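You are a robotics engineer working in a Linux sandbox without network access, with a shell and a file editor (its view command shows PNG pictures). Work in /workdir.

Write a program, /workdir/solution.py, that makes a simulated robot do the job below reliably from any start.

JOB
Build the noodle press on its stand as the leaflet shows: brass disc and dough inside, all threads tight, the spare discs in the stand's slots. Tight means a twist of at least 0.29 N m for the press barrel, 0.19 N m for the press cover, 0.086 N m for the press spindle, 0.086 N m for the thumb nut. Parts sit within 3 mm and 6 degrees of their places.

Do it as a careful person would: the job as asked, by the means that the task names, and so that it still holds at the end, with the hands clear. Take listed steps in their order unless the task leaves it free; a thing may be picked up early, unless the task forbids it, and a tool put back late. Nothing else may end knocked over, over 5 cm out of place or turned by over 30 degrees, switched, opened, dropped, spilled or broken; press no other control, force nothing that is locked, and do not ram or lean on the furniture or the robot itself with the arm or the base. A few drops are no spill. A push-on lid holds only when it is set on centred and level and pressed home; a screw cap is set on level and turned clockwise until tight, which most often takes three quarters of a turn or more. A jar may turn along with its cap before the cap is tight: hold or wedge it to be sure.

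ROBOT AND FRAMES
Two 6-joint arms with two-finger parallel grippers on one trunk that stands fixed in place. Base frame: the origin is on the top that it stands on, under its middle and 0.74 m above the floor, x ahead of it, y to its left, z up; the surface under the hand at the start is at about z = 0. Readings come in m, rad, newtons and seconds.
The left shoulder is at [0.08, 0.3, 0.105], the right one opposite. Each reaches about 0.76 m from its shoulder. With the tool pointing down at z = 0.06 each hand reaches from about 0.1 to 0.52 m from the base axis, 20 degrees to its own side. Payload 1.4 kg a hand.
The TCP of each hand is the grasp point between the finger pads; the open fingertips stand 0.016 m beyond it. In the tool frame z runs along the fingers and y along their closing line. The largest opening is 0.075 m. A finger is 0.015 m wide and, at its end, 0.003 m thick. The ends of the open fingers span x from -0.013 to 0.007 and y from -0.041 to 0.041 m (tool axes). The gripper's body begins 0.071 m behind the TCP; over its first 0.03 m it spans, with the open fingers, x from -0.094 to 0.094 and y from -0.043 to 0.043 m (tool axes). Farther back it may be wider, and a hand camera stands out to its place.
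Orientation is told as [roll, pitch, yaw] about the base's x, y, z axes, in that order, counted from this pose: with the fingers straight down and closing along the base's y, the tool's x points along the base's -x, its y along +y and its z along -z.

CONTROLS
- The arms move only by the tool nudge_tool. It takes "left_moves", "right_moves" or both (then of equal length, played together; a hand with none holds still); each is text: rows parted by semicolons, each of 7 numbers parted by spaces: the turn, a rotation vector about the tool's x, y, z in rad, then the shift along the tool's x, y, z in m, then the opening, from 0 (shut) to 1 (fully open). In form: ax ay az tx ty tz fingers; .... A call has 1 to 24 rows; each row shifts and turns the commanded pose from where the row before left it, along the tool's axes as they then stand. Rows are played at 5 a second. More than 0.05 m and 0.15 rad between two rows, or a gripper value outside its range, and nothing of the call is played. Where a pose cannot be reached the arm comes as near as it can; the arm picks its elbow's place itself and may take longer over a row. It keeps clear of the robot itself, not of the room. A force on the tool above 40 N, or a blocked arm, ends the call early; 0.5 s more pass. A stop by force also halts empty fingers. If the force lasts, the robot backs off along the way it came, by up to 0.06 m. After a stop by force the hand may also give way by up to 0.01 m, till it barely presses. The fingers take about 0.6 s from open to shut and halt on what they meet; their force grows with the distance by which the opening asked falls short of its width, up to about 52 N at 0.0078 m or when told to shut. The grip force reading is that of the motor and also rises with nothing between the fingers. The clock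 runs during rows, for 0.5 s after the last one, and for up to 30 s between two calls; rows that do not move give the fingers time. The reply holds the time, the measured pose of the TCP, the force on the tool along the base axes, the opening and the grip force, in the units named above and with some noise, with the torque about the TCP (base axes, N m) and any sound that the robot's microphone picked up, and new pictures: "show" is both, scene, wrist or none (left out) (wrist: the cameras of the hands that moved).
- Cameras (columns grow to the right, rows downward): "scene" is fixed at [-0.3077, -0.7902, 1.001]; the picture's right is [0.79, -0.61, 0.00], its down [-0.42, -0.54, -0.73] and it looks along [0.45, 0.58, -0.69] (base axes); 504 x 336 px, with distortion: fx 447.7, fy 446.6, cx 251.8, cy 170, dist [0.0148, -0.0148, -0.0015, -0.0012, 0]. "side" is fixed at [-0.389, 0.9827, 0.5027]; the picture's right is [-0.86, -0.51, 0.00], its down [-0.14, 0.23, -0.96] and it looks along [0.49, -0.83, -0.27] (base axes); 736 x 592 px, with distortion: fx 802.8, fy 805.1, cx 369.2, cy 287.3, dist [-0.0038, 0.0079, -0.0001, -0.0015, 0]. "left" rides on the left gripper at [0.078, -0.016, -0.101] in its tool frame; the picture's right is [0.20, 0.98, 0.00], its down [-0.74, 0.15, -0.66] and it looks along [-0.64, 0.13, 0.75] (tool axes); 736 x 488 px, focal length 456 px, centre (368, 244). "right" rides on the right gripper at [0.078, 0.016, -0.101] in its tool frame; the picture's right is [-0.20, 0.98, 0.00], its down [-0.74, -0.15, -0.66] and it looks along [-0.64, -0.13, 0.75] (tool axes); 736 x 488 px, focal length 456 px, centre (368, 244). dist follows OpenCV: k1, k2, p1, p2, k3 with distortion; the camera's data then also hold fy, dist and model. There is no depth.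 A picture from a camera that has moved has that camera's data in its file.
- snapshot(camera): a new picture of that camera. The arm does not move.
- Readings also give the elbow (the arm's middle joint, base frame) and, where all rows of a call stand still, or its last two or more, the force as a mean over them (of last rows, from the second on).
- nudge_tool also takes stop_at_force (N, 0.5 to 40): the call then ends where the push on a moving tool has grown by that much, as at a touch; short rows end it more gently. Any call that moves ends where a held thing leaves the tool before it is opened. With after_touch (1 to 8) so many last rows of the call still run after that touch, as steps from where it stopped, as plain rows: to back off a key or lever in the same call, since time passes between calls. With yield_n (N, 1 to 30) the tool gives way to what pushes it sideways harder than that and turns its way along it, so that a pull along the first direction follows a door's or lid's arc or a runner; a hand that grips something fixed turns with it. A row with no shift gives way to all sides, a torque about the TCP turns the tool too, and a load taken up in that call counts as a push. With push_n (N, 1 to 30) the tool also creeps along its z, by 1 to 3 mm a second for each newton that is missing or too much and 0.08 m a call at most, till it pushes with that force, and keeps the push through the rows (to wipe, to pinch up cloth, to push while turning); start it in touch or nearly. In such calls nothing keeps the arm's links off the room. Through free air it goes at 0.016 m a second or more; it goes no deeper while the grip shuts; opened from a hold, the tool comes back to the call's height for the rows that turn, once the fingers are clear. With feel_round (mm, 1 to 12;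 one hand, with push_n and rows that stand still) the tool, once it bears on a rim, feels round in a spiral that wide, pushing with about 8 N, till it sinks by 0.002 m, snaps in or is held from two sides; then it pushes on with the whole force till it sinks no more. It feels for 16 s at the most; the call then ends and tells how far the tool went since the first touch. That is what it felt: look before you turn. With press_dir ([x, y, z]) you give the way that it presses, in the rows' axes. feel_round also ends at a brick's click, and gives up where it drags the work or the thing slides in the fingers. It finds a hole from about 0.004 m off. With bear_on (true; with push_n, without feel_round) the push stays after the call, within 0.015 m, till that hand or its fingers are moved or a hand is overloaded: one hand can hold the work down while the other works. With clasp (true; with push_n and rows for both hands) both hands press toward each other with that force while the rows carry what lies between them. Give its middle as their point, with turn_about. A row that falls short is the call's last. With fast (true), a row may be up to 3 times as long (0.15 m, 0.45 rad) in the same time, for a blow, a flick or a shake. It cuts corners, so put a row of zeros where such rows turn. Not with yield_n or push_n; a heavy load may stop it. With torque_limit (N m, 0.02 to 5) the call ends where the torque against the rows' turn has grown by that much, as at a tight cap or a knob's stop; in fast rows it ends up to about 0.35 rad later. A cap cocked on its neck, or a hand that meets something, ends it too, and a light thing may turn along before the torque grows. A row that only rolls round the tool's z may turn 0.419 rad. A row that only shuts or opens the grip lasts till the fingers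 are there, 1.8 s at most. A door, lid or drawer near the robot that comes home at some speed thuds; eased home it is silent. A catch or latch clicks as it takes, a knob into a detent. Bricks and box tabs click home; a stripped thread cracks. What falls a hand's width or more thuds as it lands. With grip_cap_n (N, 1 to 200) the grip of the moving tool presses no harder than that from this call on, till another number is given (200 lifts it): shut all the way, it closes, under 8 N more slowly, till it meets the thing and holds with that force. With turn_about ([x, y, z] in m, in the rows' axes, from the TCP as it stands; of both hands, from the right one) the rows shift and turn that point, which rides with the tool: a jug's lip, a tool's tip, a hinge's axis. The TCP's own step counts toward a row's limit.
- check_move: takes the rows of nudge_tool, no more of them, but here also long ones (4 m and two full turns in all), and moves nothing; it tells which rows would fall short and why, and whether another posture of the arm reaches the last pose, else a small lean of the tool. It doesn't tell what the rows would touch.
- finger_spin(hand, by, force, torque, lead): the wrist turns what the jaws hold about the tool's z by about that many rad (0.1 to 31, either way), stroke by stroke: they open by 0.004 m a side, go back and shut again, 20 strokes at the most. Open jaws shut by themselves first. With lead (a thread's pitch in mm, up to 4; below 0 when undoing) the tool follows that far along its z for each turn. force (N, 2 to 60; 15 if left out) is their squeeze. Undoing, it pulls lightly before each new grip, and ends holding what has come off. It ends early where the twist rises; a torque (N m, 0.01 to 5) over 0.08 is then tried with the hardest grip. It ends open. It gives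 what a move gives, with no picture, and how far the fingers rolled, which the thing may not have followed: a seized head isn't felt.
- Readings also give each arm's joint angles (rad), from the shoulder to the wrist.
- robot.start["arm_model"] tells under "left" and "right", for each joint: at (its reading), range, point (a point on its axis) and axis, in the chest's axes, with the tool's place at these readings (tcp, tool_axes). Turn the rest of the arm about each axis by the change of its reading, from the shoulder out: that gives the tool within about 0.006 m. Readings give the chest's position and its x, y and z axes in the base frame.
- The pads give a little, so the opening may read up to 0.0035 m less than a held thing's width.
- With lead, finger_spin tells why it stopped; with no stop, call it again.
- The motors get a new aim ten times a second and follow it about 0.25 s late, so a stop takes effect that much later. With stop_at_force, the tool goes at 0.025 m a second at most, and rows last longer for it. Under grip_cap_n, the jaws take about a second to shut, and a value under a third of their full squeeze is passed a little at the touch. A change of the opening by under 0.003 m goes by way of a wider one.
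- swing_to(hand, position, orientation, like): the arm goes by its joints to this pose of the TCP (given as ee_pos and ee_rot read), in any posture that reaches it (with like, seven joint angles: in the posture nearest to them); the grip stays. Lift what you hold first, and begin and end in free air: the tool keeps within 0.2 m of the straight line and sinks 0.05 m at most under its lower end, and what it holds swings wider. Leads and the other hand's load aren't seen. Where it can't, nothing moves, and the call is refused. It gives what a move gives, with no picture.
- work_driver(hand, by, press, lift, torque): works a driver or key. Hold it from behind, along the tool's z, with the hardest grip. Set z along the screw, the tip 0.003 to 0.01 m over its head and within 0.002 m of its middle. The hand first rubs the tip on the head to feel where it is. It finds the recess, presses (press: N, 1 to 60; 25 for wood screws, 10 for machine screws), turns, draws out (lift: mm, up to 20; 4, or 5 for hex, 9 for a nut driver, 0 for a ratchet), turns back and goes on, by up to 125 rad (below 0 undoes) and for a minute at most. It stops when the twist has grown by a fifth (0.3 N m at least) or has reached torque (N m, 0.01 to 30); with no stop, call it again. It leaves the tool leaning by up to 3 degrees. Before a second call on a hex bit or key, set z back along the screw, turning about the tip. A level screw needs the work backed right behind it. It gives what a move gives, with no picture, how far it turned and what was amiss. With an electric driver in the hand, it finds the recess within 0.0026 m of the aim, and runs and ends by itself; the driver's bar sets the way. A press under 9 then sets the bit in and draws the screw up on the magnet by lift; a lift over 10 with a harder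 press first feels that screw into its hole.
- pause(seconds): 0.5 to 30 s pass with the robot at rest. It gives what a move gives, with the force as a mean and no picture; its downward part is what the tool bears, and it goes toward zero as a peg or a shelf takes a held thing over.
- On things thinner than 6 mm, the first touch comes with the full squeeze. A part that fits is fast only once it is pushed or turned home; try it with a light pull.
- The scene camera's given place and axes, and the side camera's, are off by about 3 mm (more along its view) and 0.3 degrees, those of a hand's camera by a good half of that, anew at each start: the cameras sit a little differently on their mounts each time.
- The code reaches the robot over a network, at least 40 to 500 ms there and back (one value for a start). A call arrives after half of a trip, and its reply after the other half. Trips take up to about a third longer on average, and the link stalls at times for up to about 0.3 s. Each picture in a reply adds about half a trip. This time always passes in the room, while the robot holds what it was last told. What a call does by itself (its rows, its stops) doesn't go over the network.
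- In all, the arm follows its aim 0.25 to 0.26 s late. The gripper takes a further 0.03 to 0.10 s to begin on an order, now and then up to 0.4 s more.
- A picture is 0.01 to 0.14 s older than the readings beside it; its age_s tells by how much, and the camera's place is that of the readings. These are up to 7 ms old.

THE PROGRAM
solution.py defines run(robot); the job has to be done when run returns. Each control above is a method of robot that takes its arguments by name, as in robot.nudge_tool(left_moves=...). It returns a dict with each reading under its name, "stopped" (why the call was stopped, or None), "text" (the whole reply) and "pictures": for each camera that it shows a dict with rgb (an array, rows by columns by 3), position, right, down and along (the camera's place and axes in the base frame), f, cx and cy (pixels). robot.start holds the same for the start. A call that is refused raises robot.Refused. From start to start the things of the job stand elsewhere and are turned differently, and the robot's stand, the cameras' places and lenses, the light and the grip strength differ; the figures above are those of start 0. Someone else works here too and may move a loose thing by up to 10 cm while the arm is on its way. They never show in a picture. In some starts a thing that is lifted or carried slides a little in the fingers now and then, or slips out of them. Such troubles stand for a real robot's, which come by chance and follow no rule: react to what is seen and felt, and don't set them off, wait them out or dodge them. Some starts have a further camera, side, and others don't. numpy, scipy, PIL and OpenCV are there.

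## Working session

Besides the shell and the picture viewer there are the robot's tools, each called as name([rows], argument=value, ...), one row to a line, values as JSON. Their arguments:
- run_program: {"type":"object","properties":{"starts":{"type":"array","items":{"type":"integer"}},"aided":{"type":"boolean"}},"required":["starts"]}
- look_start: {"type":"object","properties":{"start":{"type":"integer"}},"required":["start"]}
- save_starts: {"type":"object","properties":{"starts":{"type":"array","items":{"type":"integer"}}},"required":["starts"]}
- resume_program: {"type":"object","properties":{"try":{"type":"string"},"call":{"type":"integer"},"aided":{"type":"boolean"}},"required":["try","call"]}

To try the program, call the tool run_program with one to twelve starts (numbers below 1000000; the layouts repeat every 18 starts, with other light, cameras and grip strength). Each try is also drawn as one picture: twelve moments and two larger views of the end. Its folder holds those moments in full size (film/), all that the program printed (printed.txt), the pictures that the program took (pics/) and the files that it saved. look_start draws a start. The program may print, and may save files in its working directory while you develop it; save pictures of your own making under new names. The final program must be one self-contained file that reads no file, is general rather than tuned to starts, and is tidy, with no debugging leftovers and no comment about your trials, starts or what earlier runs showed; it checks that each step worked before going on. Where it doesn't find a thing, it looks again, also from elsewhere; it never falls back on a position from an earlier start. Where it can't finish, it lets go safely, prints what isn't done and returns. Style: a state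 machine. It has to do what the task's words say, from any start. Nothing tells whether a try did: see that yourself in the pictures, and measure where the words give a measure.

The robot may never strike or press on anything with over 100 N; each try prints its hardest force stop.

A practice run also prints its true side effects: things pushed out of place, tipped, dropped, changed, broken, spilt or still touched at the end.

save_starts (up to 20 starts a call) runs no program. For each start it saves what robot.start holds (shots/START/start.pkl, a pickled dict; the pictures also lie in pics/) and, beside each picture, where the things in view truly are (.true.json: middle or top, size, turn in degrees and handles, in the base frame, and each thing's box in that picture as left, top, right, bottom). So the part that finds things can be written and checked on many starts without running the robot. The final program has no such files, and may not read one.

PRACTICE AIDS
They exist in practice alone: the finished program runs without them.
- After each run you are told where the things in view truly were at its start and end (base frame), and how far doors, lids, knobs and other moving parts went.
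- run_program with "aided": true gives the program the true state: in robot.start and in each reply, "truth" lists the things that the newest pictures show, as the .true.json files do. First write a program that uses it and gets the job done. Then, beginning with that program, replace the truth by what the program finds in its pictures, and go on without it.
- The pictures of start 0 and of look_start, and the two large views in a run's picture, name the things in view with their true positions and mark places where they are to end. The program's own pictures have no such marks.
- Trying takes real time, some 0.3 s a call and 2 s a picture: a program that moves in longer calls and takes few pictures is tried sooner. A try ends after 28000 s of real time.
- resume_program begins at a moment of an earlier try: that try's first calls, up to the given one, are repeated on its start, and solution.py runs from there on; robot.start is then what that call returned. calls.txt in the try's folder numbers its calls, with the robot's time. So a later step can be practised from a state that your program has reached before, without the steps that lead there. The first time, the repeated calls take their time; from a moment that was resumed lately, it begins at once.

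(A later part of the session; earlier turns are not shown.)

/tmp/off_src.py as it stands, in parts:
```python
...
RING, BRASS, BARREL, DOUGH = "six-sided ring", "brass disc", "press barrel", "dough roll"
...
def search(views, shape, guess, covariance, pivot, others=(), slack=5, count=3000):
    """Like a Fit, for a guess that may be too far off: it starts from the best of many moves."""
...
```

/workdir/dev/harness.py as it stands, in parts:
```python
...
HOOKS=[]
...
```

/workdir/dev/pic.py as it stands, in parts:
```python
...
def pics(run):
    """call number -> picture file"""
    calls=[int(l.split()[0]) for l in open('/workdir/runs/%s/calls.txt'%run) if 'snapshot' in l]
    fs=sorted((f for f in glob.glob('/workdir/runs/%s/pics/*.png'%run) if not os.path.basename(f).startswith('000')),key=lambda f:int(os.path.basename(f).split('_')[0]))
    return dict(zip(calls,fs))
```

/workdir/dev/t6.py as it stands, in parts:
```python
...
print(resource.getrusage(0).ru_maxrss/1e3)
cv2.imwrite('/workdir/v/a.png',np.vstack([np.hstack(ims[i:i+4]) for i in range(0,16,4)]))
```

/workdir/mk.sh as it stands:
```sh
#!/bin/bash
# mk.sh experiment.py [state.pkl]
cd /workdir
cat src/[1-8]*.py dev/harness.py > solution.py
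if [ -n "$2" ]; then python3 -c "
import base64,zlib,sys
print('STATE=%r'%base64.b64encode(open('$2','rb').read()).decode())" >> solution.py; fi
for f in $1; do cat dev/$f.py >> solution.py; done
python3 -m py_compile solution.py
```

run_program(starts=[200,203,204,207,210,212,213,215])

```text
start 200: the program ran to its end; ended at 2212 s after 1145 calls; force stops 0; side effects: none; picture: runs/038_start200/film.png
truly, at the start (base frame, m): six-sided ring middle [0.184, 0.2, 0.015], turned -94.0 degrees; brass disc middle [0.35, 0.115, 0.021], turned -90.0 degrees; steel disc middle [0.251, -0.08, 0.035], turned 180.0 degrees; copper disc middle [0.251, -0.02, 0.035], turned 180.0 degrees; black disc middle [0.251, -0.05, 0.035], turned 180.0 degrees; dough roll middle [0.162, 0.038, 0.019], turned -93.0 degrees; piston middle [0.279, 0.092, 0.024], turned -27.0 degrees; cross handle middle [0.295, -0.305, 0.025], turned 0.0 degrees; press barrel middle [0.251, 0.295, 0.043], turned -42.0 degrees; press cover middle [0.158, -0.124, 0.013], turned -123.0 degrees; press spindle middle [0.425, -0.305, 0.064], turned -90.0 degrees; thumb nut middle [0.387, -0.255, 0.022], turned 178.0 degrees; egg pakoda middle [0.368, 0.421, 0.025], turned 160.0 degrees; egg pakoda middle [0.444, 0.421, 0.025], turned -60.0 degrees; red chutney pot middle [0.528, 0.421, 0.026], turned -90.0 degrees; platter middle [0.45, 0.46, 0.006], turned -90.0 degrees
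truly, at the end (base frame, m): six-sided ring middle [0.379, -0.024, 0.046], turned -154.0 degrees; brass disc middle [0.38, -0.024, 0.042], turned -109.0 degrees; steel disc middle [0.379, -0.091, 0.061], turned -180.0 degrees; copper disc middle [0.38, -0.121, 0.061], turned -180.0 degrees; black disc middle [0.379, -0.151, 0.061], turned 180.0 degrees; dough roll middle [0.378, -0.025, 0.071], turned -109.0 degrees; piston middle [0.379, -0.024, 0.11], turned -42.0 degrees; cross handle middle [0.379, -0.025, 0.209], turned 30.0 degrees; press barrel middle [0.379, -0.024, 0.085], turned 94.0 degrees; press cover middle [0.379, -0.024, 0.13], turned 128.0 degrees; press spindle middle [0.379, -0.024, 0.174], turned -54.0 degrees; thumb nut middle [0.379, -0.024, 0.224], turned -131.0 degrees; egg pakoda middle [0.368, 0.421, 0.025], turned 160.0 degrees; egg pakoda middle [0.444, 0.421, 0.025], turned -60.0 degrees; egg pakoda middle [0.368, 0.499, 0.025], turned 90.0 degrees; platter middle [0.45, 0.46, 0.006], turned -90.0 degrees
Setback in pick: the cross handle isn't where it was
The press is built.

start 203: the program ran to its end; ended at 1712 s after 1089 calls; force stops 0; side effects: none; picture: runs/038_start203/film.png
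truly, at the start (base frame, m): six-sided ring middle [0.171, 0.206, 0.008], turned 45.0 degrees; brass disc middle [0.35, 0.165, 0.021], turned -90.0 degrees; steel disc middle [0.251, -0.03, 0.035], turned 180.0 degrees; copper disc middle [0.251, 0.03, 0.035], turned 180.0 degrees; black disc middle [0.251, 0.0, 0.035], turned 180.0 degrees; dough roll middle [0.267, 0.112, 0.04], turned 144.0 degrees; piston middle [0.423, 0.35, 0.012], turned 149.0 degrees; cross handle middle [0.295, -0.255, 0.025], turned 0.0 degrees; press barrel middle [0.315, 0.379, 0.024], turned -175.0 degrees; press cover middle [0.499, -0.271, 0.013], turned -77.0 degrees; press spindle middle [0.425, -0.255, 0.064], turned -90.0 degrees; thumb nut middle [0.164, 0.001, 0.01], turned -176.0 degrees; egg pakoda middle [0.368, 0.471, 0.025], turned 160.0 degrees; egg pakoda middle [0.444, 0.471, 0.025], turned -60.0 degrees; red chutney pot middle [0.528, 0.471, 0.026], turned -90.0 degrees; platter middle [0.45, 0.51, 0.006], turned -90.0 degrees
truly, at the end (base frame, m): six-sided ring middle [0.38, 0.026, 0.046], turned -35.0 degrees; brass disc middle [0.381, 0.027, 0.042], turned -110.0 degrees; steel disc middle [0.38, -0.041, 0.061], turned -1.0 degrees; copper disc middle [0.379, -0.07, 0.061], turned 180.0 degrees; black disc middle [0.378, -0.101, 0.061], turned 180.0 degrees; piston middle [0.38, 0.026, 0.11], turned 88.0 degrees; cross handle middle [0.38, 0.026, 0.209], turned 106.0 degrees; press barrel middle [0.38, 0.026, 0.085], turned 82.0 degrees; press cover middle [0.38, 0.026, 0.13], turned 174.0 degrees; press spindle middle [0.38, 0.026, 0.174], turned -82.0 degrees; thumb nut middle [0.38, 0.026, 0.224], turned -132.0 degrees; egg pakoda middle [0.368, 0.471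, 0.025], turned 160.0 degrees; egg pakoda middle [0.444, 0.471, 0.025], turned -60.0 degrees; egg pakoda middle [0.368, 0.549, 0.025], turned 90.0 degrees; platter middle [0.45, 0.51, 0.006], turned -90.0 degrees; red chutney pot middle [0.528, 0.471, 0.026], turned -90.0 degrees
The press is built.

start 204: the program ran to its end; ended at 1872 s after 1233 calls; force stops 0; side effects: none; picture: runs/038_start204/film.png
truly, at the start (base frame, m): six-sided ring middle [0.247, 0.267, 0.02], turned -126.0 degrees; brass disc middle [0.35, 0.215, 0.021], turned -90.0 degrees; steel disc middle [0.251, 0.02, 0.035], turned -180.0 degrees; copper disc middle [0.251, 0.08, 0.035], turned 180.0 degrees; black disc middle [0.251, 0.05, 0.035], turned -180.0 degrees; dough roll middle [0.153, 0.161, 0.028], turned -75.0 degrees; piston middle [0.202, 0.121, 0.021], turned 85.0 degrees; cross handle middle [0.295, -0.205, 0.025], turned 0.0 degrees; press barrel middle [0.5, 0.406, 0.024], turned 172.0 degrees; press cover middle [0.421, -0.304, 0.013], turned -52.0 degrees; press spindle middle [0.425, -0.205, 0.064], turned -90.0 degrees; thumb nut middle [0.24, -0.157, 0.022], turned -31.0 degrees; noodle press leaflet middle [0.596, 0.139, 0.133], turned -87.0 degrees; egg pakoda middle [0.368, 0.521, 0.025], turned 160.0 degrees; egg pakoda middle [0.444, 0.521, 0.025], turned -60.0 degrees; red chutney pot middle [0.528, 0.521, 0.026], turned -90.0 degrees
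truly, at the end (base frame, m): six-sided ring middle [0.379, 0.074, 0.046], turned 145.0 degrees; brass disc middle [0.379, 0.074, 0.042], turned -109.0 degrees; steel disc middle [0.378, 0.007, 0.061], turned 179.0 degrees; copper disc middle [0.377, -0.023, 0.061], turned 179.0 degrees; black disc middle [0.378, -0.052, 0.061], turned 179.0 degrees; dough roll middle [0.379, 0.076, 0.071], turned -102.0 degrees; piston middle [0.38, 0.075, 0.11], turned 2.0 degrees; cross handle middle [0.379, 0.074, 0.209], turned 30.0 degrees; press barrel middle [0.379, 0.074, 0.085], turned -31.0 degrees; press cover middle [0.379, 0.074, 0.13], turned -138.0 degrees; press spindle middle [0.379, 0.074, 0.174], turned -69.0 degrees; thumb nut middle [0.379, 0.074, 0.224], turned 16.0 degrees; egg pakoda middle [0.368, 0.521, 0.025], turned 160.0 degrees; egg pakoda middle [0.444, 0.521, 0.025], turned -60.0 degrees; bamboo parts board middle [0.34, 0.05, 0.02], turned -90.0 degrees; press stand middle [0.378, 0.029, 0.031], turned -91.0 degrees
Setback in pick: stopped in row 6 (left hand): the held thing left the tool; the commanded pose is now the measured one
Setback in pick: stopped in row 6 (left hand): the held thing left the tool; the commanded pose is now the measured one
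The press is built.

start 207: the program ran to its end; ended at 2431 s after 1328 calls; force stops 0; side effects: wj sev dough broken; picture: runs/038_start207/film.png
truly, at the start (base frame, m): six-sided ring middle [0.222, 0.198, 0.02], turned 30.0 degrees; brass disc middle [0.3, 0.065, 0.021], turned -90.0 degrees; steel disc middle [0.201, -0.13, 0.035], turned 180.0 degrees; copper disc middle [0.201, -0.07, 0.035], turned 180.0 degrees; black disc middle [0.201, -0.1, 0.035], turned 180.0 degrees; dough roll middle [0.13, -0.002, 0.028], turned -149.0 degrees; piston middle [0.388, 0.061, 0.024], turned -144.0 degrees; cross handle middle [0.245, -0.355, 0.025], turned 0.0 degrees; press barrel middle [0.316, 0.23, 0.043], turned -91.0 degrees; press cover middle [0.246, -0.29, 0.025], turned -156.0 degrees; press spindle middle [0.375, -0.355, 0.064], turned -90.0 degrees; thumb nut middle [0.395, -0.433, 0.01], turned 60.0 degrees; egg pakoda middle [0.394, 0.371, 0.025], turned -60.0 degrees; red chutney pot middle [0.478, 0.371, 0.026], turned -90.0 degrees; egg pakoda middle [0.318, 0.371, 0.025], turned 160.0 degrees; platter middle [0.4, 0.41, 0.006], turned -90.0 degrees
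truly, at the end (base frame, m): six-sided ring middle [0.33, -0.075, 0.046], turned -34.0 degrees; steel disc middle [0.331, -0.141, 0.061], turned 0.0 degrees; copper disc middle [0.331, -0.171, 0.061], turned 0.0 degrees; black disc middle [0.331, -0.202, 0.061], turned -180.0 degrees; dough roll middle [0.33, -0.076, 0.071], turned 177.0 degrees; piston middle [0.33, -0.075, 0.11], turned -147.0 degrees; cross handle middle [0.33, -0.075, 0.209], turned 113.0 degrees; press barrel middle [0.33, -0.075, 0.085], turned 78.0 degrees; press cover middle [0.33, -0.075, 0.13], turned 50.0 degrees; press spindle middle [0.33, -0.075, 0.174], turned -56.0 degrees; thumb nut middle [0.33, -0.075, 0.224], turned -26.0 degrees; egg pakoda middle [0.318, 0.371, 0.025], turned 160.0 degrees; egg pakoda middle [0.394, 0.371, 0.025], turned -60.0 degrees; egg pakoda middle [0.318, 0.449, 0.025], turned 90.0 degrees; platter middle [0.4, 0.41, 0.006], turned -90.0 degrees; press stand middle [0.33, -0.12, 0.031], turned -90.0 degrees
Setback in pick: the dough roll has left the fingers
Setback in pick: the fingers missed the dough roll
Setback in pick: the fingers missed the dough roll
The press is built.

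start 210: the program ran to its end; ended at 913 s after 416 calls; force stops 0; side effects: none; picture: runs/038_start210/film.png
truly, at the start (base frame, m): six-sided ring middle [0.176, 0.132, 0.02], turned -86.0 degrees; brass disc middle [0.3, 0.165, 0.021], turned -90.0 degrees; steel disc middle [0.201, -0.03, 0.035], turned 180.0 degrees; copper disc middle [0.201, 0.03, 0.035], turned 180.0 degrees; black disc middle [0.201, 0.0, 0.035], turned 180.0 degrees; dough roll middle [0.236, 0.354, 0.028], turned -145.0 degrees; piston middle [0.371, 0.35, 0.012], turned 178.0 degrees; cross handle middle [0.245, -0.255, 0.025], turned 0.0 degrees; press barrel middle [0.317, 0.357, 0.024], turned -2.0 degrees; press cover middle [0.435, -0.32, 0.019], turned -36.0 degrees; press spindle middle [0.375, -0.255, 0.064], turned -90.0 degrees; thumb nut middle [0.142, -0.186, 0.01], turned 79.0 degrees; egg pakoda middle [0.394, 0.471, 0.025], turned -60.0 degrees; red chutney pot middle [0.478, 0.471, 0.026], turned -90.0 degrees; egg pakoda middle [0.318, 0.471, 0.025], turned 160.0 degrees; platter middle [0.4, 0.51, 0.006], turned -90.0 degrees
truly, at the end (base frame, m): six-sided ring middle [0.406, -0.411, 0.008], turned -170.0 degrees; brass disc middle [0.3, 0.166, 0.021], turned -90.0 degrees; steel disc middle [0.201, -0.029, 0.035], turned -180.0 degrees; copper disc middle [0.201, 0.031, 0.035], turned -180.0 degrees; black disc middle [0.201, 0.001, 0.035], turned -180.0 degrees; dough roll middle [0.236, 0.354, 0.028], turned -145.0 degrees; piston middle [0.371, 0.35, 0.012], turned 178.0 degrees; cross handle middle [0.245, -0.254, 0.025], turned 0.0 degrees; press barrel middle [0.317, 0.357, 0.024], turned -2.0 degrees; press cover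 middle [0.435, -0.32, 0.019], turned -37.0 degrees; press spindle middle [0.375, -0.254, 0.064], turned -90.0 degrees; thumb nut middle [0.142, -0.186, 0.01], turned 79.0 degrees; egg pakoda middle [0.318, 0.471, 0.025], turned 160.0 degrees; egg pakoda middle [0.394, 0.471, 0.025], turned -60.0 degrees; red chutney pot middle [0.478, 0.471, 0.026], turned -90.0 degrees; platter middle [0.4, 0.51, 0.006], turned -90.0 degrees
Setback in insert: the six-sided ring doesn't go in
Setback in insert: the six-sided ring doesn't go in
Setback in insert: the six-sided ring doesn't go in
Setback in insert: the six-sided ring doesn't go in
Setback in insert: the six-sided ring doesn't go in
Setback in insert: the six-sided ring doesn't go in
Setback in insert: the six-sided ring doesn't go in
Setback in insert: the six-sided ring doesn't go in
Setback in insert: the six-sided ring doesn't go in
Not done: six-sided ring, brass disc, press barrel, dough roll, piston, press cover, press spindle, cross handle, thumb nut, steel disc, copper disc, black disc

start 212: the program ran to its end; ended at 1845 s after 1073 calls; force stops 0; side effects: none; picture: runs/038_start212/film.png
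truly, at the start (base frame, m): six-sided ring middle [0.27, 0.04, 0.02], turned 60.0 degrees; brass disc middle [0.35, 0.115, 0.021], turned -90.0 degrees; steel disc middle [0.251, -0.08, 0.035], turned -180.0 degrees; copper disc middle [0.251, -0.02, 0.035], turned -180.0 degrees; black disc middle [0.251, -0.05, 0.035], turned -180.0 degrees; dough roll middle [0.279, 0.128, 0.04], turned 58.0 degrees; piston middle [0.236, 0.3, 0.012], turned -156.0 degrees; cross handle middle [0.295, -0.305, 0.025], turned 0.0 degrees; press barrel middle [0.276, 0.318, 0.024], turned 177.0 degrees; press cover middle [0.446, -0.388, 0.013], turned -115.0 degrees; press spindle middle [0.425, -0.305, 0.064], turned -90.0 degrees; thumb nut middle [0.182, -0.012, 0.01], turned 134.0 degrees; egg pakoda middle [0.368, 0.421, 0.025], turned 160.0 degrees; egg pakoda middle [0.444, 0.421, 0.025], turned -60.0 degrees; red chutney pot middle [0.528, 0.421, 0.026], turned -90.0 degrees; platter middle [0.45, 0.46, 0.006], turned -90.0 degrees
truly, at the end (base frame, m): six-sided ring middle [0.379, -0.024, 0.046], turned 25.0 degrees; brass disc middle [0.38, -0.024, 0.042], turned -109.0 degrees; steel disc middle [0.377, -0.092, 0.061], turned 179.0 degrees; copper disc middle [0.378, -0.121, 0.061], turned 179.0 degrees; black disc middle [0.375, -0.151, 0.061], turned 179.0 degrees; piston middle [0.379, -0.024, 0.11], turned -142.0 degrees; cross handle middle [0.379, -0.024, 0.209], turned 43.0 degrees; press barrel middle [0.379, -0.024, 0.085], turned -90.0 degrees; press cover middle [0.379, -0.024, 0.13], turned -116.0 degrees; press spindle middle [0.379, -0.024, 0.174], turned -54.0 degrees; thumb nut middle [0.379, -0.024, 0.224], turned 158.0 degrees; egg pakoda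 middle [0.368, 0.421, 0.025], turned 160.0 degrees; egg pakoda middle [0.444, 0.421, 0.025], turned -60.0 degrees; egg pakoda middle [0.368, 0.499, 0.025], turned 90.0 degrees; platter middle [0.45, 0.46, 0.006], turned -90.0 degrees; press stand middle [0.378, -0.069, 0.031], turned -92.0 degrees
The press is built.

start 213: the program ran to its end; ended at 1778 s after 1098 calls; force stops 0; side effects: none; picture: runs/038_start213/film.png
truly, at the start (base frame, m): six-sided ring middle [0.262, 0.015, 0.02], turned -90.0 degrees; brass disc middle [0.35, 0.015, 0.021], turned -90.0 degrees; steel disc middle [0.251, -0.18, 0.035], turned -180.0 degrees; copper disc middle [0.251, -0.12, 0.035], turned -180.0 degrees; black disc middle [0.251, -0.15, 0.035], turned -180.0 degrees; dough roll middle [0.166, -0.06, 0.018], turned -91.0 degrees; piston middle [0.357, 0.186, 0.012], turned 158.0 degrees; cross handle middle [0.295, -0.405, 0.025], turned 0.0 degrees; press barrel middle [0.232, 0.095, 0.055], turned 81.0 degrees; press cover middle [0.177, -0.363, 0.013], turned -34.0 degrees; press spindle middle [0.425, -0.405, 0.064], turned -90.0 degrees; thumb nut middle [0.37, -0.359, 0.022], turned -94.0 degrees; egg pakoda middle [0.368, 0.321, 0.025], turned 160.0 degrees; egg pakoda middle [0.444, 0.321, 0.025], turned -60.0 degrees; platter middle [0.45, 0.36, 0.006], turned -90.0 degrees; egg pakoda middle [0.368, 0.399, 0.025], turned 90.0 degrees
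truly, at the end (base frame, m): six-sided ring middle [0.38, -0.124, 0.046], turned -95.0 degrees; brass disc middle [0.379, -0.124, 0.042], turned -110.0 degrees; steel disc middle [0.377, -0.191, 0.061], turned 180.0 degrees; copper disc middle [0.379, -0.221, 0.061], turned -180.0 degrees; black disc middle [0.376, -0.251, 0.061], turned 180.0 degrees; dough roll middle [0.378, -0.124, 0.071], turned 177.0 degrees; piston middle [0.38, -0.124, 0.11], turned 124.0 degrees; cross handle middle [0.38, -0.124, 0.209], turned 37.0 degrees; press barrel middle [0.38, -0.124, 0.085], turned -100.0 degrees; press cover middle [0.38, -0.124, 0.13], turned 53.0 degrees; press spindle middle [0.38, -0.124, 0.174], turned -54.0 degrees; thumb nut middle [0.38, -0.124, 0.224], turned -31.0 degrees; egg pakoda middle [0.368, 0.321, 0.025], turned 160.0 degrees; egg pakoda middle [0.368, 0.399, 0.025], turned 90.0 degrees; press stand middle [0.379, -0.169, 0.031], turned -91.0 degrees; egg pakoda middle [0.444, 0.321, 0.025], turned -60.0 degrees
The press is built.

start 215: the program ran to its end; ended at 1855 s after 1229 calls; force stops 0; side effects: none; picture: runs/038_start215/film.png
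truly, at the start (base frame, m): six-sided ring middle [0.273, 0.001, 0.02], turned -177.0 degrees; brass disc middle [0.35, 0.065, 0.021], turned -90.0 degrees; steel disc middle [0.251, -0.13, 0.035], turned 180.0 degrees; copper disc middle [0.251, -0.07, 0.035], turned 180.0 degrees; black disc middle [0.251, -0.1, 0.035], turned 180.0 degrees; dough roll middle [0.521, 0.151, 0.028], turned -145.0 degrees; piston middle [0.472, 0.225, 0.012], turned 25.0 degrees; cross handle middle [0.295, -0.355, 0.025], turned 0.0 degrees; press barrel middle [0.165, 0.004, 0.043], turned -126.0 degrees; press cover middle [0.331, -0.441, 0.013], turned 84.0 degrees; press spindle middle [0.425, -0.355, 0.064], turned -90.0 degrees; thumb nut middle [0.25, -0.413, 0.015], turned 164.0 degrees; egg pakoda middle [0.368, 0.371, 0.025], turned 160.0 degrees; egg pakoda middle [0.444, 0.371, 0.025], turned -60.0 degrees; platter middle [0.45, 0.41, 0.006], turned -90.0 degrees; red chutney pot middle [0.528, 0.371, 0.026], turned -90.0 degrees
truly, at the end (base frame, m): six-sided ring middle [0.38, -0.075, 0.046], turned -154.0 degrees; brass disc middle [0.38, -0.075, 0.042], turned -110.0 degrees; steel disc middle [0.379, -0.141, 0.061], turned 180.0 degrees; copper disc middle [0.379, -0.171, 0.061], turned 180.0 degrees; black disc middle [0.379, -0.202, 0.061], turned -180.0 degrees; dough roll middle [0.378, -0.074, 0.071], turned -168.0 degrees; piston middle [0.38, -0.075, 0.11], turned -4.0 degrees; cross handle middle [0.381, -0.075, 0.209], turned 31.0 degrees; press barrel middle [0.38, -0.075, 0.085], turned 51.0 degrees; press cover middle [0.38, -0.075, 0.13], turned 53.0 degrees; thumb nut middle [0.38, -0.075, 0.224], turned 13.0 degrees; egg pakoda middle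 [0.368, 0.371, 0.025], turned 160.0 degrees; egg pakoda middle [0.444, 0.371, 0.025], turned -60.0 degrees; egg pakoda middle [0.368, 0.449, 0.025], turned 90.0 degrees; press stand middle [0.38, -0.12, 0.031], turned -90.0 degrees; platter middle [0.45, 0.41, 0.006], turned -90.0 degrees
Setback in pick: stopped in row 2 (left hand): the held thing left the tool; the commanded pose is now the measured one
Setback in pick: the fingers missed the press cover
Setback in find: the press cover isn't in sight
Setback in pick: the thumb nut isn't where it was
The press is built.
```

View /workdir/runs/038_start210/film.png

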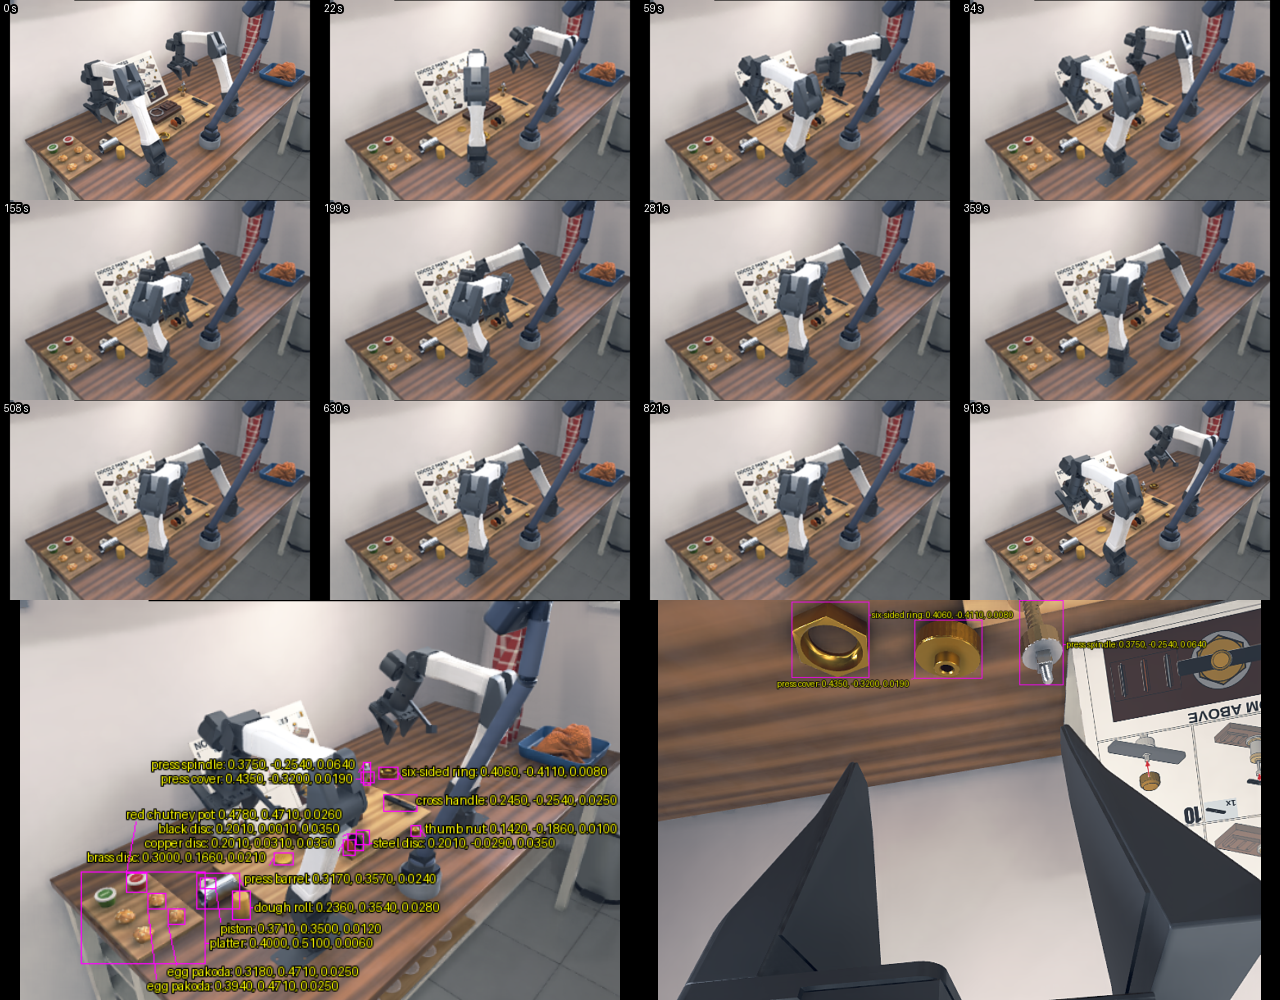

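```bash
cd /workdir; ls runs/038_start210; sed -n '84,135p' runs/038_start210/calls.txt | cut -c1-110; cat dev/pic.py
```

```text
calls.txt
film
film.png
pics
printed.txt
solution.py
84 90.9 s snapshot
85 121.2 s check_move
86 121.5 s check_move
87 125.8 s nudge_tool
88 125.9 s snapshot
89 128.8 s nudge_tool
90 129.0 s snapshot
91 130.7 s nudge_tool
92 131.6 s nudge_tool
93 132.4 s nudge_tool
94 133.3 s nudge_tool
95 135.0 s nudge_tool
96 136.8 s nudge_tool
97 137.0 s snapshot
98 137.8 s check_move
99 140.6 s nudge_tool
100 140.8 s snapshot
101 143.2 s nudge_tool
102 143.5 s check_move
103 146.4 s nudge_tool
104 146.6 s snapshot
105 147.1 s check_move
106 149.8 s nudge_tool
107 149.9 s snapshot
108 150.7 s snapshot
109 153.0 s nudge_tool
110 153.9 s nudge_tool
111 154.8 s nudge_tool
112 155.6 s nudge_tool
113 156.5 s nudge_tool
114 157.4 s nudge_tool
115 158.2 s nudge_tool
116 159.1 s nudge_tool
117 160.0 s nudge_tool
118 165.7 s nudge_tool
119 171.2 s nudge_tool
120 176.8 s nudge_tool
121 182.2 s nudge_tool
122 187.7 s nudge_tool
123 193.2 s nudge_tool
124 198.8 s nudge_tool
125 204.3 s nudge_tool
126 209.8 s nudge_tool
127 215.3 s nudge_tool
128 217.4 s nudge_tool
129 217.8 s check_move
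130 221.5 s nudge_tool
131 221.8 s check_move
132 223.0 s nudge_tool
133 223.2 s snapshot
134 225.4 s nudge_tool
135 225.8 s check_move
import glob,re,os
def pics(run):
    """call number -> picture file"""
    calls=[int(l.split()[0]) for l in open('/workdir/runs/%s/calls.txt'%run) if 'snapshot' in l]
    fs=sorted((f for f in glob.glob('/workdir/runs/%s/pics/*.png'%run) if not os.path.basename(f).startswith('000')),key=lambda f:int(os.path.basename(f).split('_')[0]))
    return dict(zip(calls,fs))
```

```bash
cd /workdir/dev && cat > pv.py <<'E'
# pv.py run cols scale n n n : contact sheet of the program's pictures (flipped)
import sys,cv2,numpy as np
from pic import pics
P=pics(sys.argv[1]); cols=int(sys.argv[2]); s=float(sys.argv[3]); ims=[]
for a in sys.argv[4:]:
    for n in ([k for k in P if int(a.split('-')[0])<=k<=int(a.split('-')[1])] if '-' in a else [int(a)]):
        im=cv2.resize(cv2.imread(P[n])[::-1,::-1],(int(736*s),int(488*s)),interpolation=cv2.INTER_AREA); cv2.putText(im,'%d %s'%(n,P[n].split('_')[-1][0]),(3,14),0,0.5,(0,0,255),2); ims.append(im)
ims+=[0*ims[0]]*(-len(ims)%cols); cv2.imwrite('/workdir/v/a.png',np.vstack([np.hstack(ims[i:i+cols]) for i in range(0,len(ims),cols)]))
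E
python3 pv.py 038_start210 3 0.6 88 97 100 104 107 108
```

```text
(no output)
```

View /workdir/v/a.png

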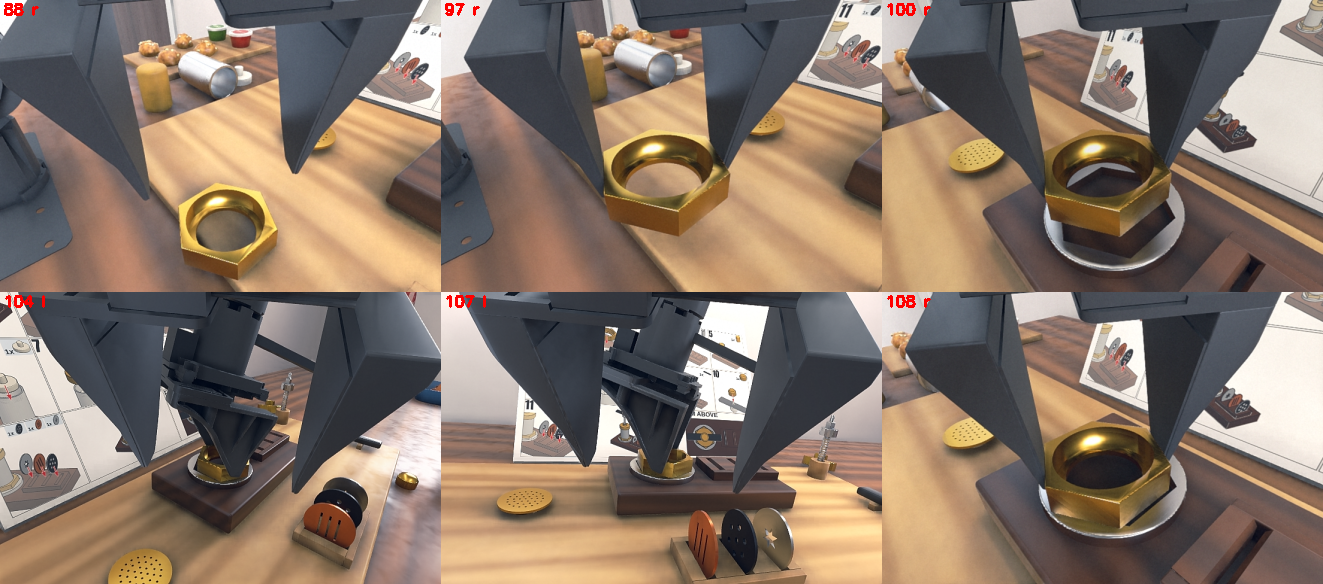

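```bash
cd /workdir && cat > dev/y9.py <<'E'
def stop_hook(job,state):
    if job.setbacks>1 or (job.step and job.step.name!=RING): raise RuntimeError('STOP')
HOOKS.append(stop_hook)
E
./mk.sh y9
```

```text
(no output)
```

run_program(starts=[210], aided=true)

```text
start 210: the program ran to its end; ended at 185 s after 127 calls; force stops 0; side effects: none; picture: runs/039_start210/film.png
truly, at the start (base frame, m): six-sided ring middle [0.176, 0.132, 0.02], turned -86.0 degrees; brass disc middle [0.3, 0.165, 0.021], turned -90.0 degrees; steel disc middle [0.201, -0.03, 0.035], turned 180.0 degrees; copper disc middle [0.201, 0.03, 0.035], turned 180.0 degrees; black disc middle [0.201, 0.0, 0.035], turned 180.0 degrees; dough roll middle [0.236, 0.354, 0.028], turned -145.0 degrees; piston middle [0.371, 0.35, 0.012], turned 178.0 degrees; cross handle middle [0.245, -0.255, 0.025], turned 0.0 degrees; press barrel middle [0.317, 0.357, 0.024], turned -2.0 degrees; press cover middle [0.435, -0.32, 0.019], turned -36.0 degrees; press spindle middle [0.375, -0.255, 0.064], turned -90.0 degrees; thumb nut middle [0.142, -0.186, 0.01], turned 79.0 degrees; egg pakoda middle [0.394, 0.471, 0.025], turned -60.0 degrees; red chutney pot middle [0.478, 0.471, 0.026], turned -90.0 degrees; egg pakoda middle [0.318, 0.471, 0.025], turned 160.0 degrees; platter middle [0.4, 0.51, 0.006], turned -90.0 degrees
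truly, at the end (base frame, m): six-sided ring middle [0.33, 0.026, 0.046], turned -90.0 degrees; brass disc middle [0.3, 0.165, 0.021], turned -90.0 degrees; steel disc middle [0.201, -0.03, 0.035], turned 180.0 degrees; copper disc middle [0.201, 0.03, 0.035], turned 180.0 degrees; black disc middle [0.201, 0.0, 0.035], turned 180.0 degrees; dough roll middle [0.236, 0.354, 0.028], turned -145.0 degrees; piston middle [0.371, 0.35, 0.012], turned 178.0 degrees; cross handle middle [0.245, -0.255, 0.025], turned 0.0 degrees; press barrel middle [0.317, 0.357, 0.024], turned -2.0 degrees; press cover middle [0.435, -0.32, 0.019], turned -36.0 degrees; press spindle middle [0.375, -0.255, 0.064], turned -90.0 degrees; thumb nut middle [0.142, -0.186, 0.01], turned 79.0 degrees; press stand middle [0.33, -0.02, 0.031], turned -90.0 degrees; bamboo parts board middle [0.29, 0.0, 0.02], turned -90.0 degrees; noodle press leaflet middle [0.546, 0.0, 0.133], turned -88.0 degrees; egg pakoda middle [0.318, 0.471, 0.025], turned 160.0 degrees
hook
    if job.setbacks>1 or (job.step and job.step.name!=RING): raise RuntimeError('STOP')
                                                             ^^^^^^^^^^^^^^^^^^^^^^^^^^
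RuntimeError: STOP
```

```bash
cd /workdir && cat > dev/F.sh <<'E'
#!/bin/bash
sed 's/ real [0-9]*//; s/  */ /g; s/np.float64//; s/array//; s/\([0-9]\.[0-9][0-9]\)[0-9]*/\1/g; s/^ //' | cut -d' ' -f1,3- | cut -c1-${1:-130}
E
chmod +x dev/F.sh; grep -v " way \|guard\|candid" runs/039_start210/log.txt | dev/F.sh | head -100
```

```text
0 == wake None
10 board [ 0.29 -0. ] 0.24
10 == choose_step None
10 == find six-sided ring
13 cal left 0.70 728 [5.65 7.68 0.08 3.06 1.01 2.31]
16 cal left 0.61 430 [ 1.09 6.11 -0.9 0.81 -0.16 -0.12]
19 cal left 0.69 696 [-2.75 -1.24 -0.47 -0.24 0.11 -0.31]
22 cal left 0.61 627 [-0.08 0.6 -0.69 0.21 0.08 -0.04]
25 cal left 0.62 645 [ 0.25 -0.13 -0.09 0.01 -0.01 0.04]
28 cal left 0.64 245 [ 0.07 1.19 0.96 0.08 0.06 -0.11]
31 cal left 0.70 335 [-0.79 -0.11 0.2 0.14 0.1 -0.11]
34 cal left 0.63 168 [-1.06 2.12 -0.31 -0.02 0.1 -0.04]
37 cal left 0.50 165 [ 0.17 0.23 -0.5 -0.12 0.25 0.11]
40 cal left 0.68 759 [-0.69 0.67 0.68 0.28 -0.13 -0.01]
43 cal left 0.86 46 [-0.1 -0.49 -0.25 0. 0.07 -0.17]
46 cal left 0.86 57 [-0.27 -0.26 -0.16 -0.04 0.03 0.07]
51 cal right 0.65 875 [ 3.63 -1.35 -0.6 -0.4 -0.26 -0.24]
54 cal right 0.49 617 [ 0.72 -1.61 -0.71 -0.4 -0.12 0.05]
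57 cal right 0.63 596 [-3.02 -0.49 -1.1 -0.45 0.15 0.4 ]
60 cal right 0.64 689 [-0.59 0.68 -0.35 -0.13 0.3 -0.1 ]
63 cal right 0.62 511 [ 0.38 1. -0.06 -0.21 0.04 -0.1 ]
66 cal right 0.56 421 [-0.26 -0.03 0.4 -0.12 0.18 0.01]
69 cal right 0.63 474 [ 0.25 0.42 -0.36 0.08 -0.02 -0.01]
72 cal right 0.57 377 [-0.6 1.76 0.5 -0.21 -0.08 -0.11]
75 cal right 0.56 227 [ 0.22 1.34 -0.21 0.18 0.28 0.02]
78 cal right 0.66 694 [-0.26 -2.74 0.66 -0.08 -0.25 -0.1 ]
81 cal right 0.65 125 [ 0.58 -0.24 -0.53 -0. 0.03 -0.12]
84 cal right 0.65 143 [-0.05 -0.51 -0.14 0.07 0.06 -0.01]
84 leaflet 0.36 [ 0.16 -0. 0. ]
84 find press barrel 0.46 (([320.38, 357.69, 23.1 ]), (90.0))
84 TRUTH barrel [317 357 -9 57] yaw -2 tilt 90
84 find six-sided ring 0.46 (([179.07, 131.73, 19.7 ]), (8.53e-07))
84 TRUTH ed ring [176 132 12 28] yaw -86 tilt 0
84 find press cover 0.41 (([ 438.62, -320.1 , 18.42]), (12.47))
84 TRUTH s cover [ 435 -320 -2 39] yaw -36 tilt 13
84 find dough roll 0.62 (([239.23, 354.63, 28. ]), (8.53e-07))
84 TRUTH gh roll [236 354 0 56] yaw -145 tilt 0
84 find piston 0.53 (([374.11, 350.49, 12. ]), (1.20e-06))
84 TRUTH piston [371 350 0 24] yaw 178 tilt 0
84 find thumb nut 0.52 (([ 145.6 , -186.44, 9.43]), (1.20e-06))
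84 TRUTH umb nut [ 142 -186 0 19] yaw 79 tilt 0
84 == pick six-sided ring
84 grasp right grip 6 pitch 15.00 total 1.30 take 0.44 min 0.41 0.77 relays 0
88 cal right 0.66 105 [ 0.25 0.6 -0.79 0. -0.05 0.02]
88 refit six-sided ring 0.58 282 [ 0.34 0.6 -0.27 0.34 -0.21 -0.3 ]
90 cal right 0.68 76 [-0.3 -0.02 -0.46 0.06 -0.02 0.09]
90 refit six-sided ring 0.54 280 [ 0.61 0.26 -0.12 0.01 0.01 -0.14]
91 creep 0.25 [-0.24 -0.77 1.54 0.07 0.17 -0.15] [-0.66 2.81 2.83 -4.67 -0.88 1.8 ]
92 creep 0.50 [-0.12 -0.64 -0.45 -0.3 0.05 -0.27] [-0.06 5.14 2.12 -6.21 -2.28 2.89]
93 creep 0.75 [ 0.29 0.82 0.41 0.14 -0.2 0.21] [-0.1 3.65 3.89 -9.39 -1.45 5.1 ]
94 creep 1.00 [-0.37 -0.66 -3.01 -0.03 -0.14 0.28] [-0.55 3.62 4.67 -8.49 -0.41 3.4 ]
95 width 55.80 25.50
96 !! MOVED six-sided ring [0.17, 0.13, 0.02] [0.17, 0.13, 0.04] -86.00 0
97 cal right 0.64 94 [-0.65 -0.05 0. 0.09 -0.08 0.22]
97 in hand 0.50 234 [ 0.15 -0.08 0.08 0.03 0.1 -0.06] gain 0.00 width 55.80
97 == carry six-sided ring
99 == aim six-sided ring
100 cal right 0.51 316 [-0.57 -0.65 -0.15 0.01 -0.02 0.06]
100 in hand 0.55 234 [ 0.12 -0. -0.12 0.01 0.05 -0.02] gain -0.00 width 55.80
104 cal left 0.56 729 [ 1.43 1.21 0.43 -0.07 0.08 0.27]
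107 cal left 0.58 638 [0.17 0.62 0.32 0.03 0.03 0.13]
107 aligned 0.53 426 [-1.37 -0.87 -0.19 0.12 -0.19 -0.4 ]
107 aligned 0.53 449 [-0.09 -0.45 0.05 -0.11 -0.07 -0.39]
107 stand 0.63 0.64 488 [-0.04 0.34 0. -0. -0. -0.28] was [40. 25.]
107 TRUTH s stand [330 -20 12 49] yaw -90 tilt 0
108 cal right 0.52 297 [-0.23 -0.6 0.28 0.08 -0.07 0.05]
108 in hand 0.56 233 [ 0.06 0. -0.12 -0.07 0.12 0.07] gain 0.00 width 55.80
108 aligned 0.53 428 [-1.52 -0.66 0.03 0.2 -0.29 -0.17]
108 aligned 0.54 425 [ 0.04 -0. -0.01 -0.01 -0.08 -0.02]
108 sight 0.57 160 [ 0.08 -0.34 0.37 -0.38 0.5 0.14] 0.15
108 aligned 0.53 447 [-0.23 -0.4 0.15 -0.07 -0.12 -0.29]
108 aligned 0.53 448 [ 0.12 -0.03 -0.08 -0.04 -0.03 -0.06]
108 sight 0.57 179 [-0.84 -0.33 0.65 0.36 0.41 0.09] 0.15
108 aligned 0.47 233 [ 0.11 0.39 -0.16 0.04 -0.13 -0.05]
108 aligned 0.47 236 [ 0. 0. -0. 0.01 -0.01 -0. ]
108 sight 0.57 232 [-0.15 -0.44 0.19 -0.08 0.19 0.03] 0.15
108 sighted [-0.05 -0.47 0.25 -0.02 0.24 0.05]
108 == insert six-sided ring
110 creep 0.25 [-1.91 1.08 -0.92 -0.15 0.12 0.1 ] [-2.02 -5.2 0.12 -1.49 -2.51 3.78]
111 creep 0.50 [-0.84 -1.26 -0.17 -0.27 0.25 0.11] [-4.65 -6.34 0.22 -2.11 -2. 5.46]
112 creep 0.75 [-0.25 -0.46 0.41 -0.21 0.02 0.08] [-4.37 -6.75 0.78 -5.62 -2.51 4.26]
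113 creep 1.00 [ 0.01 -0.72 -0.88 -0.24 -0.02 0.12] [-4.7 -7.24 2.49 -8.48 -1.62 3.59]
113 TRUTH ed ring [329 24 45 61] yaw -90 tilt 0
117 lowered -2.59 [ 0.08 -0.05 3.31 0.13 -0.08 0.04]
118 rubbed 0 [ 1.78 -0.36 3.02 0.68 -0.63 -0.43] [-1.5, -0.5, -1.8]
118 TRUTH ed ring [331 25 41 58] yaw -90 tilt 1
118 lowered -2.58 [ 1.78 -0.36 3.02 0.68 -0.63 -0.43]
119 rubbed 1 [ 1.63 0.26 3.4 0.86 -0.42 -0.33] [-2.2, -1.2, -0.2]
119 TRUTH ed ring [331 26 41 58] yaw -90 tilt 1
119 lowered -2.57 [ 1.63 0.26 3.4 0.86 -0.42 -0.33]
120 rubbed 2 [ 1.61 -0.18 2.94 0.9 -0.58 -0.07] [-2.6, -4.2, -2.1]
120 TRUTH ed ring [331 25 41 58] yaw -90 tilt 1
121 lowered -5.06 [ 2.16 -0.52 3.01 0.87 -0.55 -0.12]
122 rubbed 3 [ 1.21 0.68 2.78 1.01 -0.34 -0.3 ] [-2.5, -3.9, -0.2]
122 TRUTH ed ring [331 26 41 58] yaw -90 tilt 1
122 lowered -5.05 [ 1.21 0.68 2.78 1.01 -0.34 -0.3 ]
122 TRUTH ed ring [331 26 41 58] yaw -90 tilt 1
125 == check six-sided ring
126 cal right 0.59 534 [-0.81 -0.19 0.1 0.07 -0.06 0.2 ]
127 cal left 0.57 880 [ 0.16 -1.81 1.03 -0.22 -0.21 -0.1 ]
```

```bash
cd /workdir && cat > dev/s2.py <<'E'
import glob,re,collections,numpy as np
np.set_printoptions(precision=1,suppress=True,linewidth=200)
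E=collections.defaultdict(list); L=collections.defaultdict(list); R=collections.defaultdict(list)
for f in sorted(glob.glob('/workdir/runs/03[24567]*/log.txt')):
    last=None; low=[]
    for l in open(f):
        w=l.split()
        if len(w)<3: continue
        if w[2]=='==':
            if low: L[name].append(low[-1]); R[name]+=low[:-1]; low=[]
            st=w[3]; name=' '.join(w[4:-2])
        if w[2]=='creep': last=[float(x) for x in re.search(r'\[(.*?)\]',l).group(1).split()]
        if w[2]=='width': E[name].append(last[:3])
        if w[2]=='lowered' and st=='insert': low.append(float(re.search(r'\[(.*?)\]',l).group(1).split()[2]))
A=np.vstack(list(E.values())); print(len(A),'z pct',np.percentile(A[:,2],[0,1,5,25,50,75,95,99,100]),'xy',np.percentile(np.hypot(A[:,0],A[:,1]),[50,75,95,99,100]))
for n in L: print(n,len(L[n]),np.percentile(L[n],[0,50,75,90,95,100]),'rubs',np.sort(R[n]))
E
python3 dev/s2.py | cut -c1-260
```

```text
231 z pct [-3.9 -2.2 -1.3 -0.5 -0.1  0.5  1.3  1.7  5.5] xy [0.6 0.9 1.6 2.1 4.8]
six-sided ring 23 [-1.7  1.1  1.9  2.3  2.5  2.5] rubs [3.1 3.2 3.2]
press barrel 15 [-5.6 -0.2 -0.1  0.1  0.2  0.2] rubs [3.  5.3 5.4 5.4 5.6 5.6 5.6 5.6]
dough roll 12 [-4.2 -2.9 -2.6 -2.3 -2.3 -2.2] rubs []
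piston 12 [-4.8 -3.5 -2.4 -2.2 -2.2 -2.1] rubs [15.2 15.8]
press cover 14 [-2.4 -0.1  0.1  0.6  1.4  2.8] rubs [3.7 4.3 6.4]
press spindle 11 [-1.  -0.5 -0.2  0.1  0.8  1.5] rubs []
cross handle 7 [-0.8 -0.2 -0.1  0.   0.   0.1] rubs [8.4]
thumb nut 8 [0.6 1.1 1.3 1.5 1.5 1.5] rubs []
steel disc 12 [-1.8 -0.9 -0.3  9.1 10.1 10.1] rubs [ 9.8  9.9  9.9  9.9 10.  10.1 10.1 10.2 10.2 10.2 10.2 10.2 10.2 10.2 10.2 10.2 10.3 10.3 10.4 10.5]
copper disc 11 [-1.2 -0.7 -0.4 -0.3 -0.1  0.1] rubs []
black disc 10 [-1.6 -0.7 -0.6 -0.5 -0.4 -0.4] rubs []
```

```bash
cd /workdir/dev && python3 pv.py 038_start207 8 0.22 225-420
```

```text
(no output)
```

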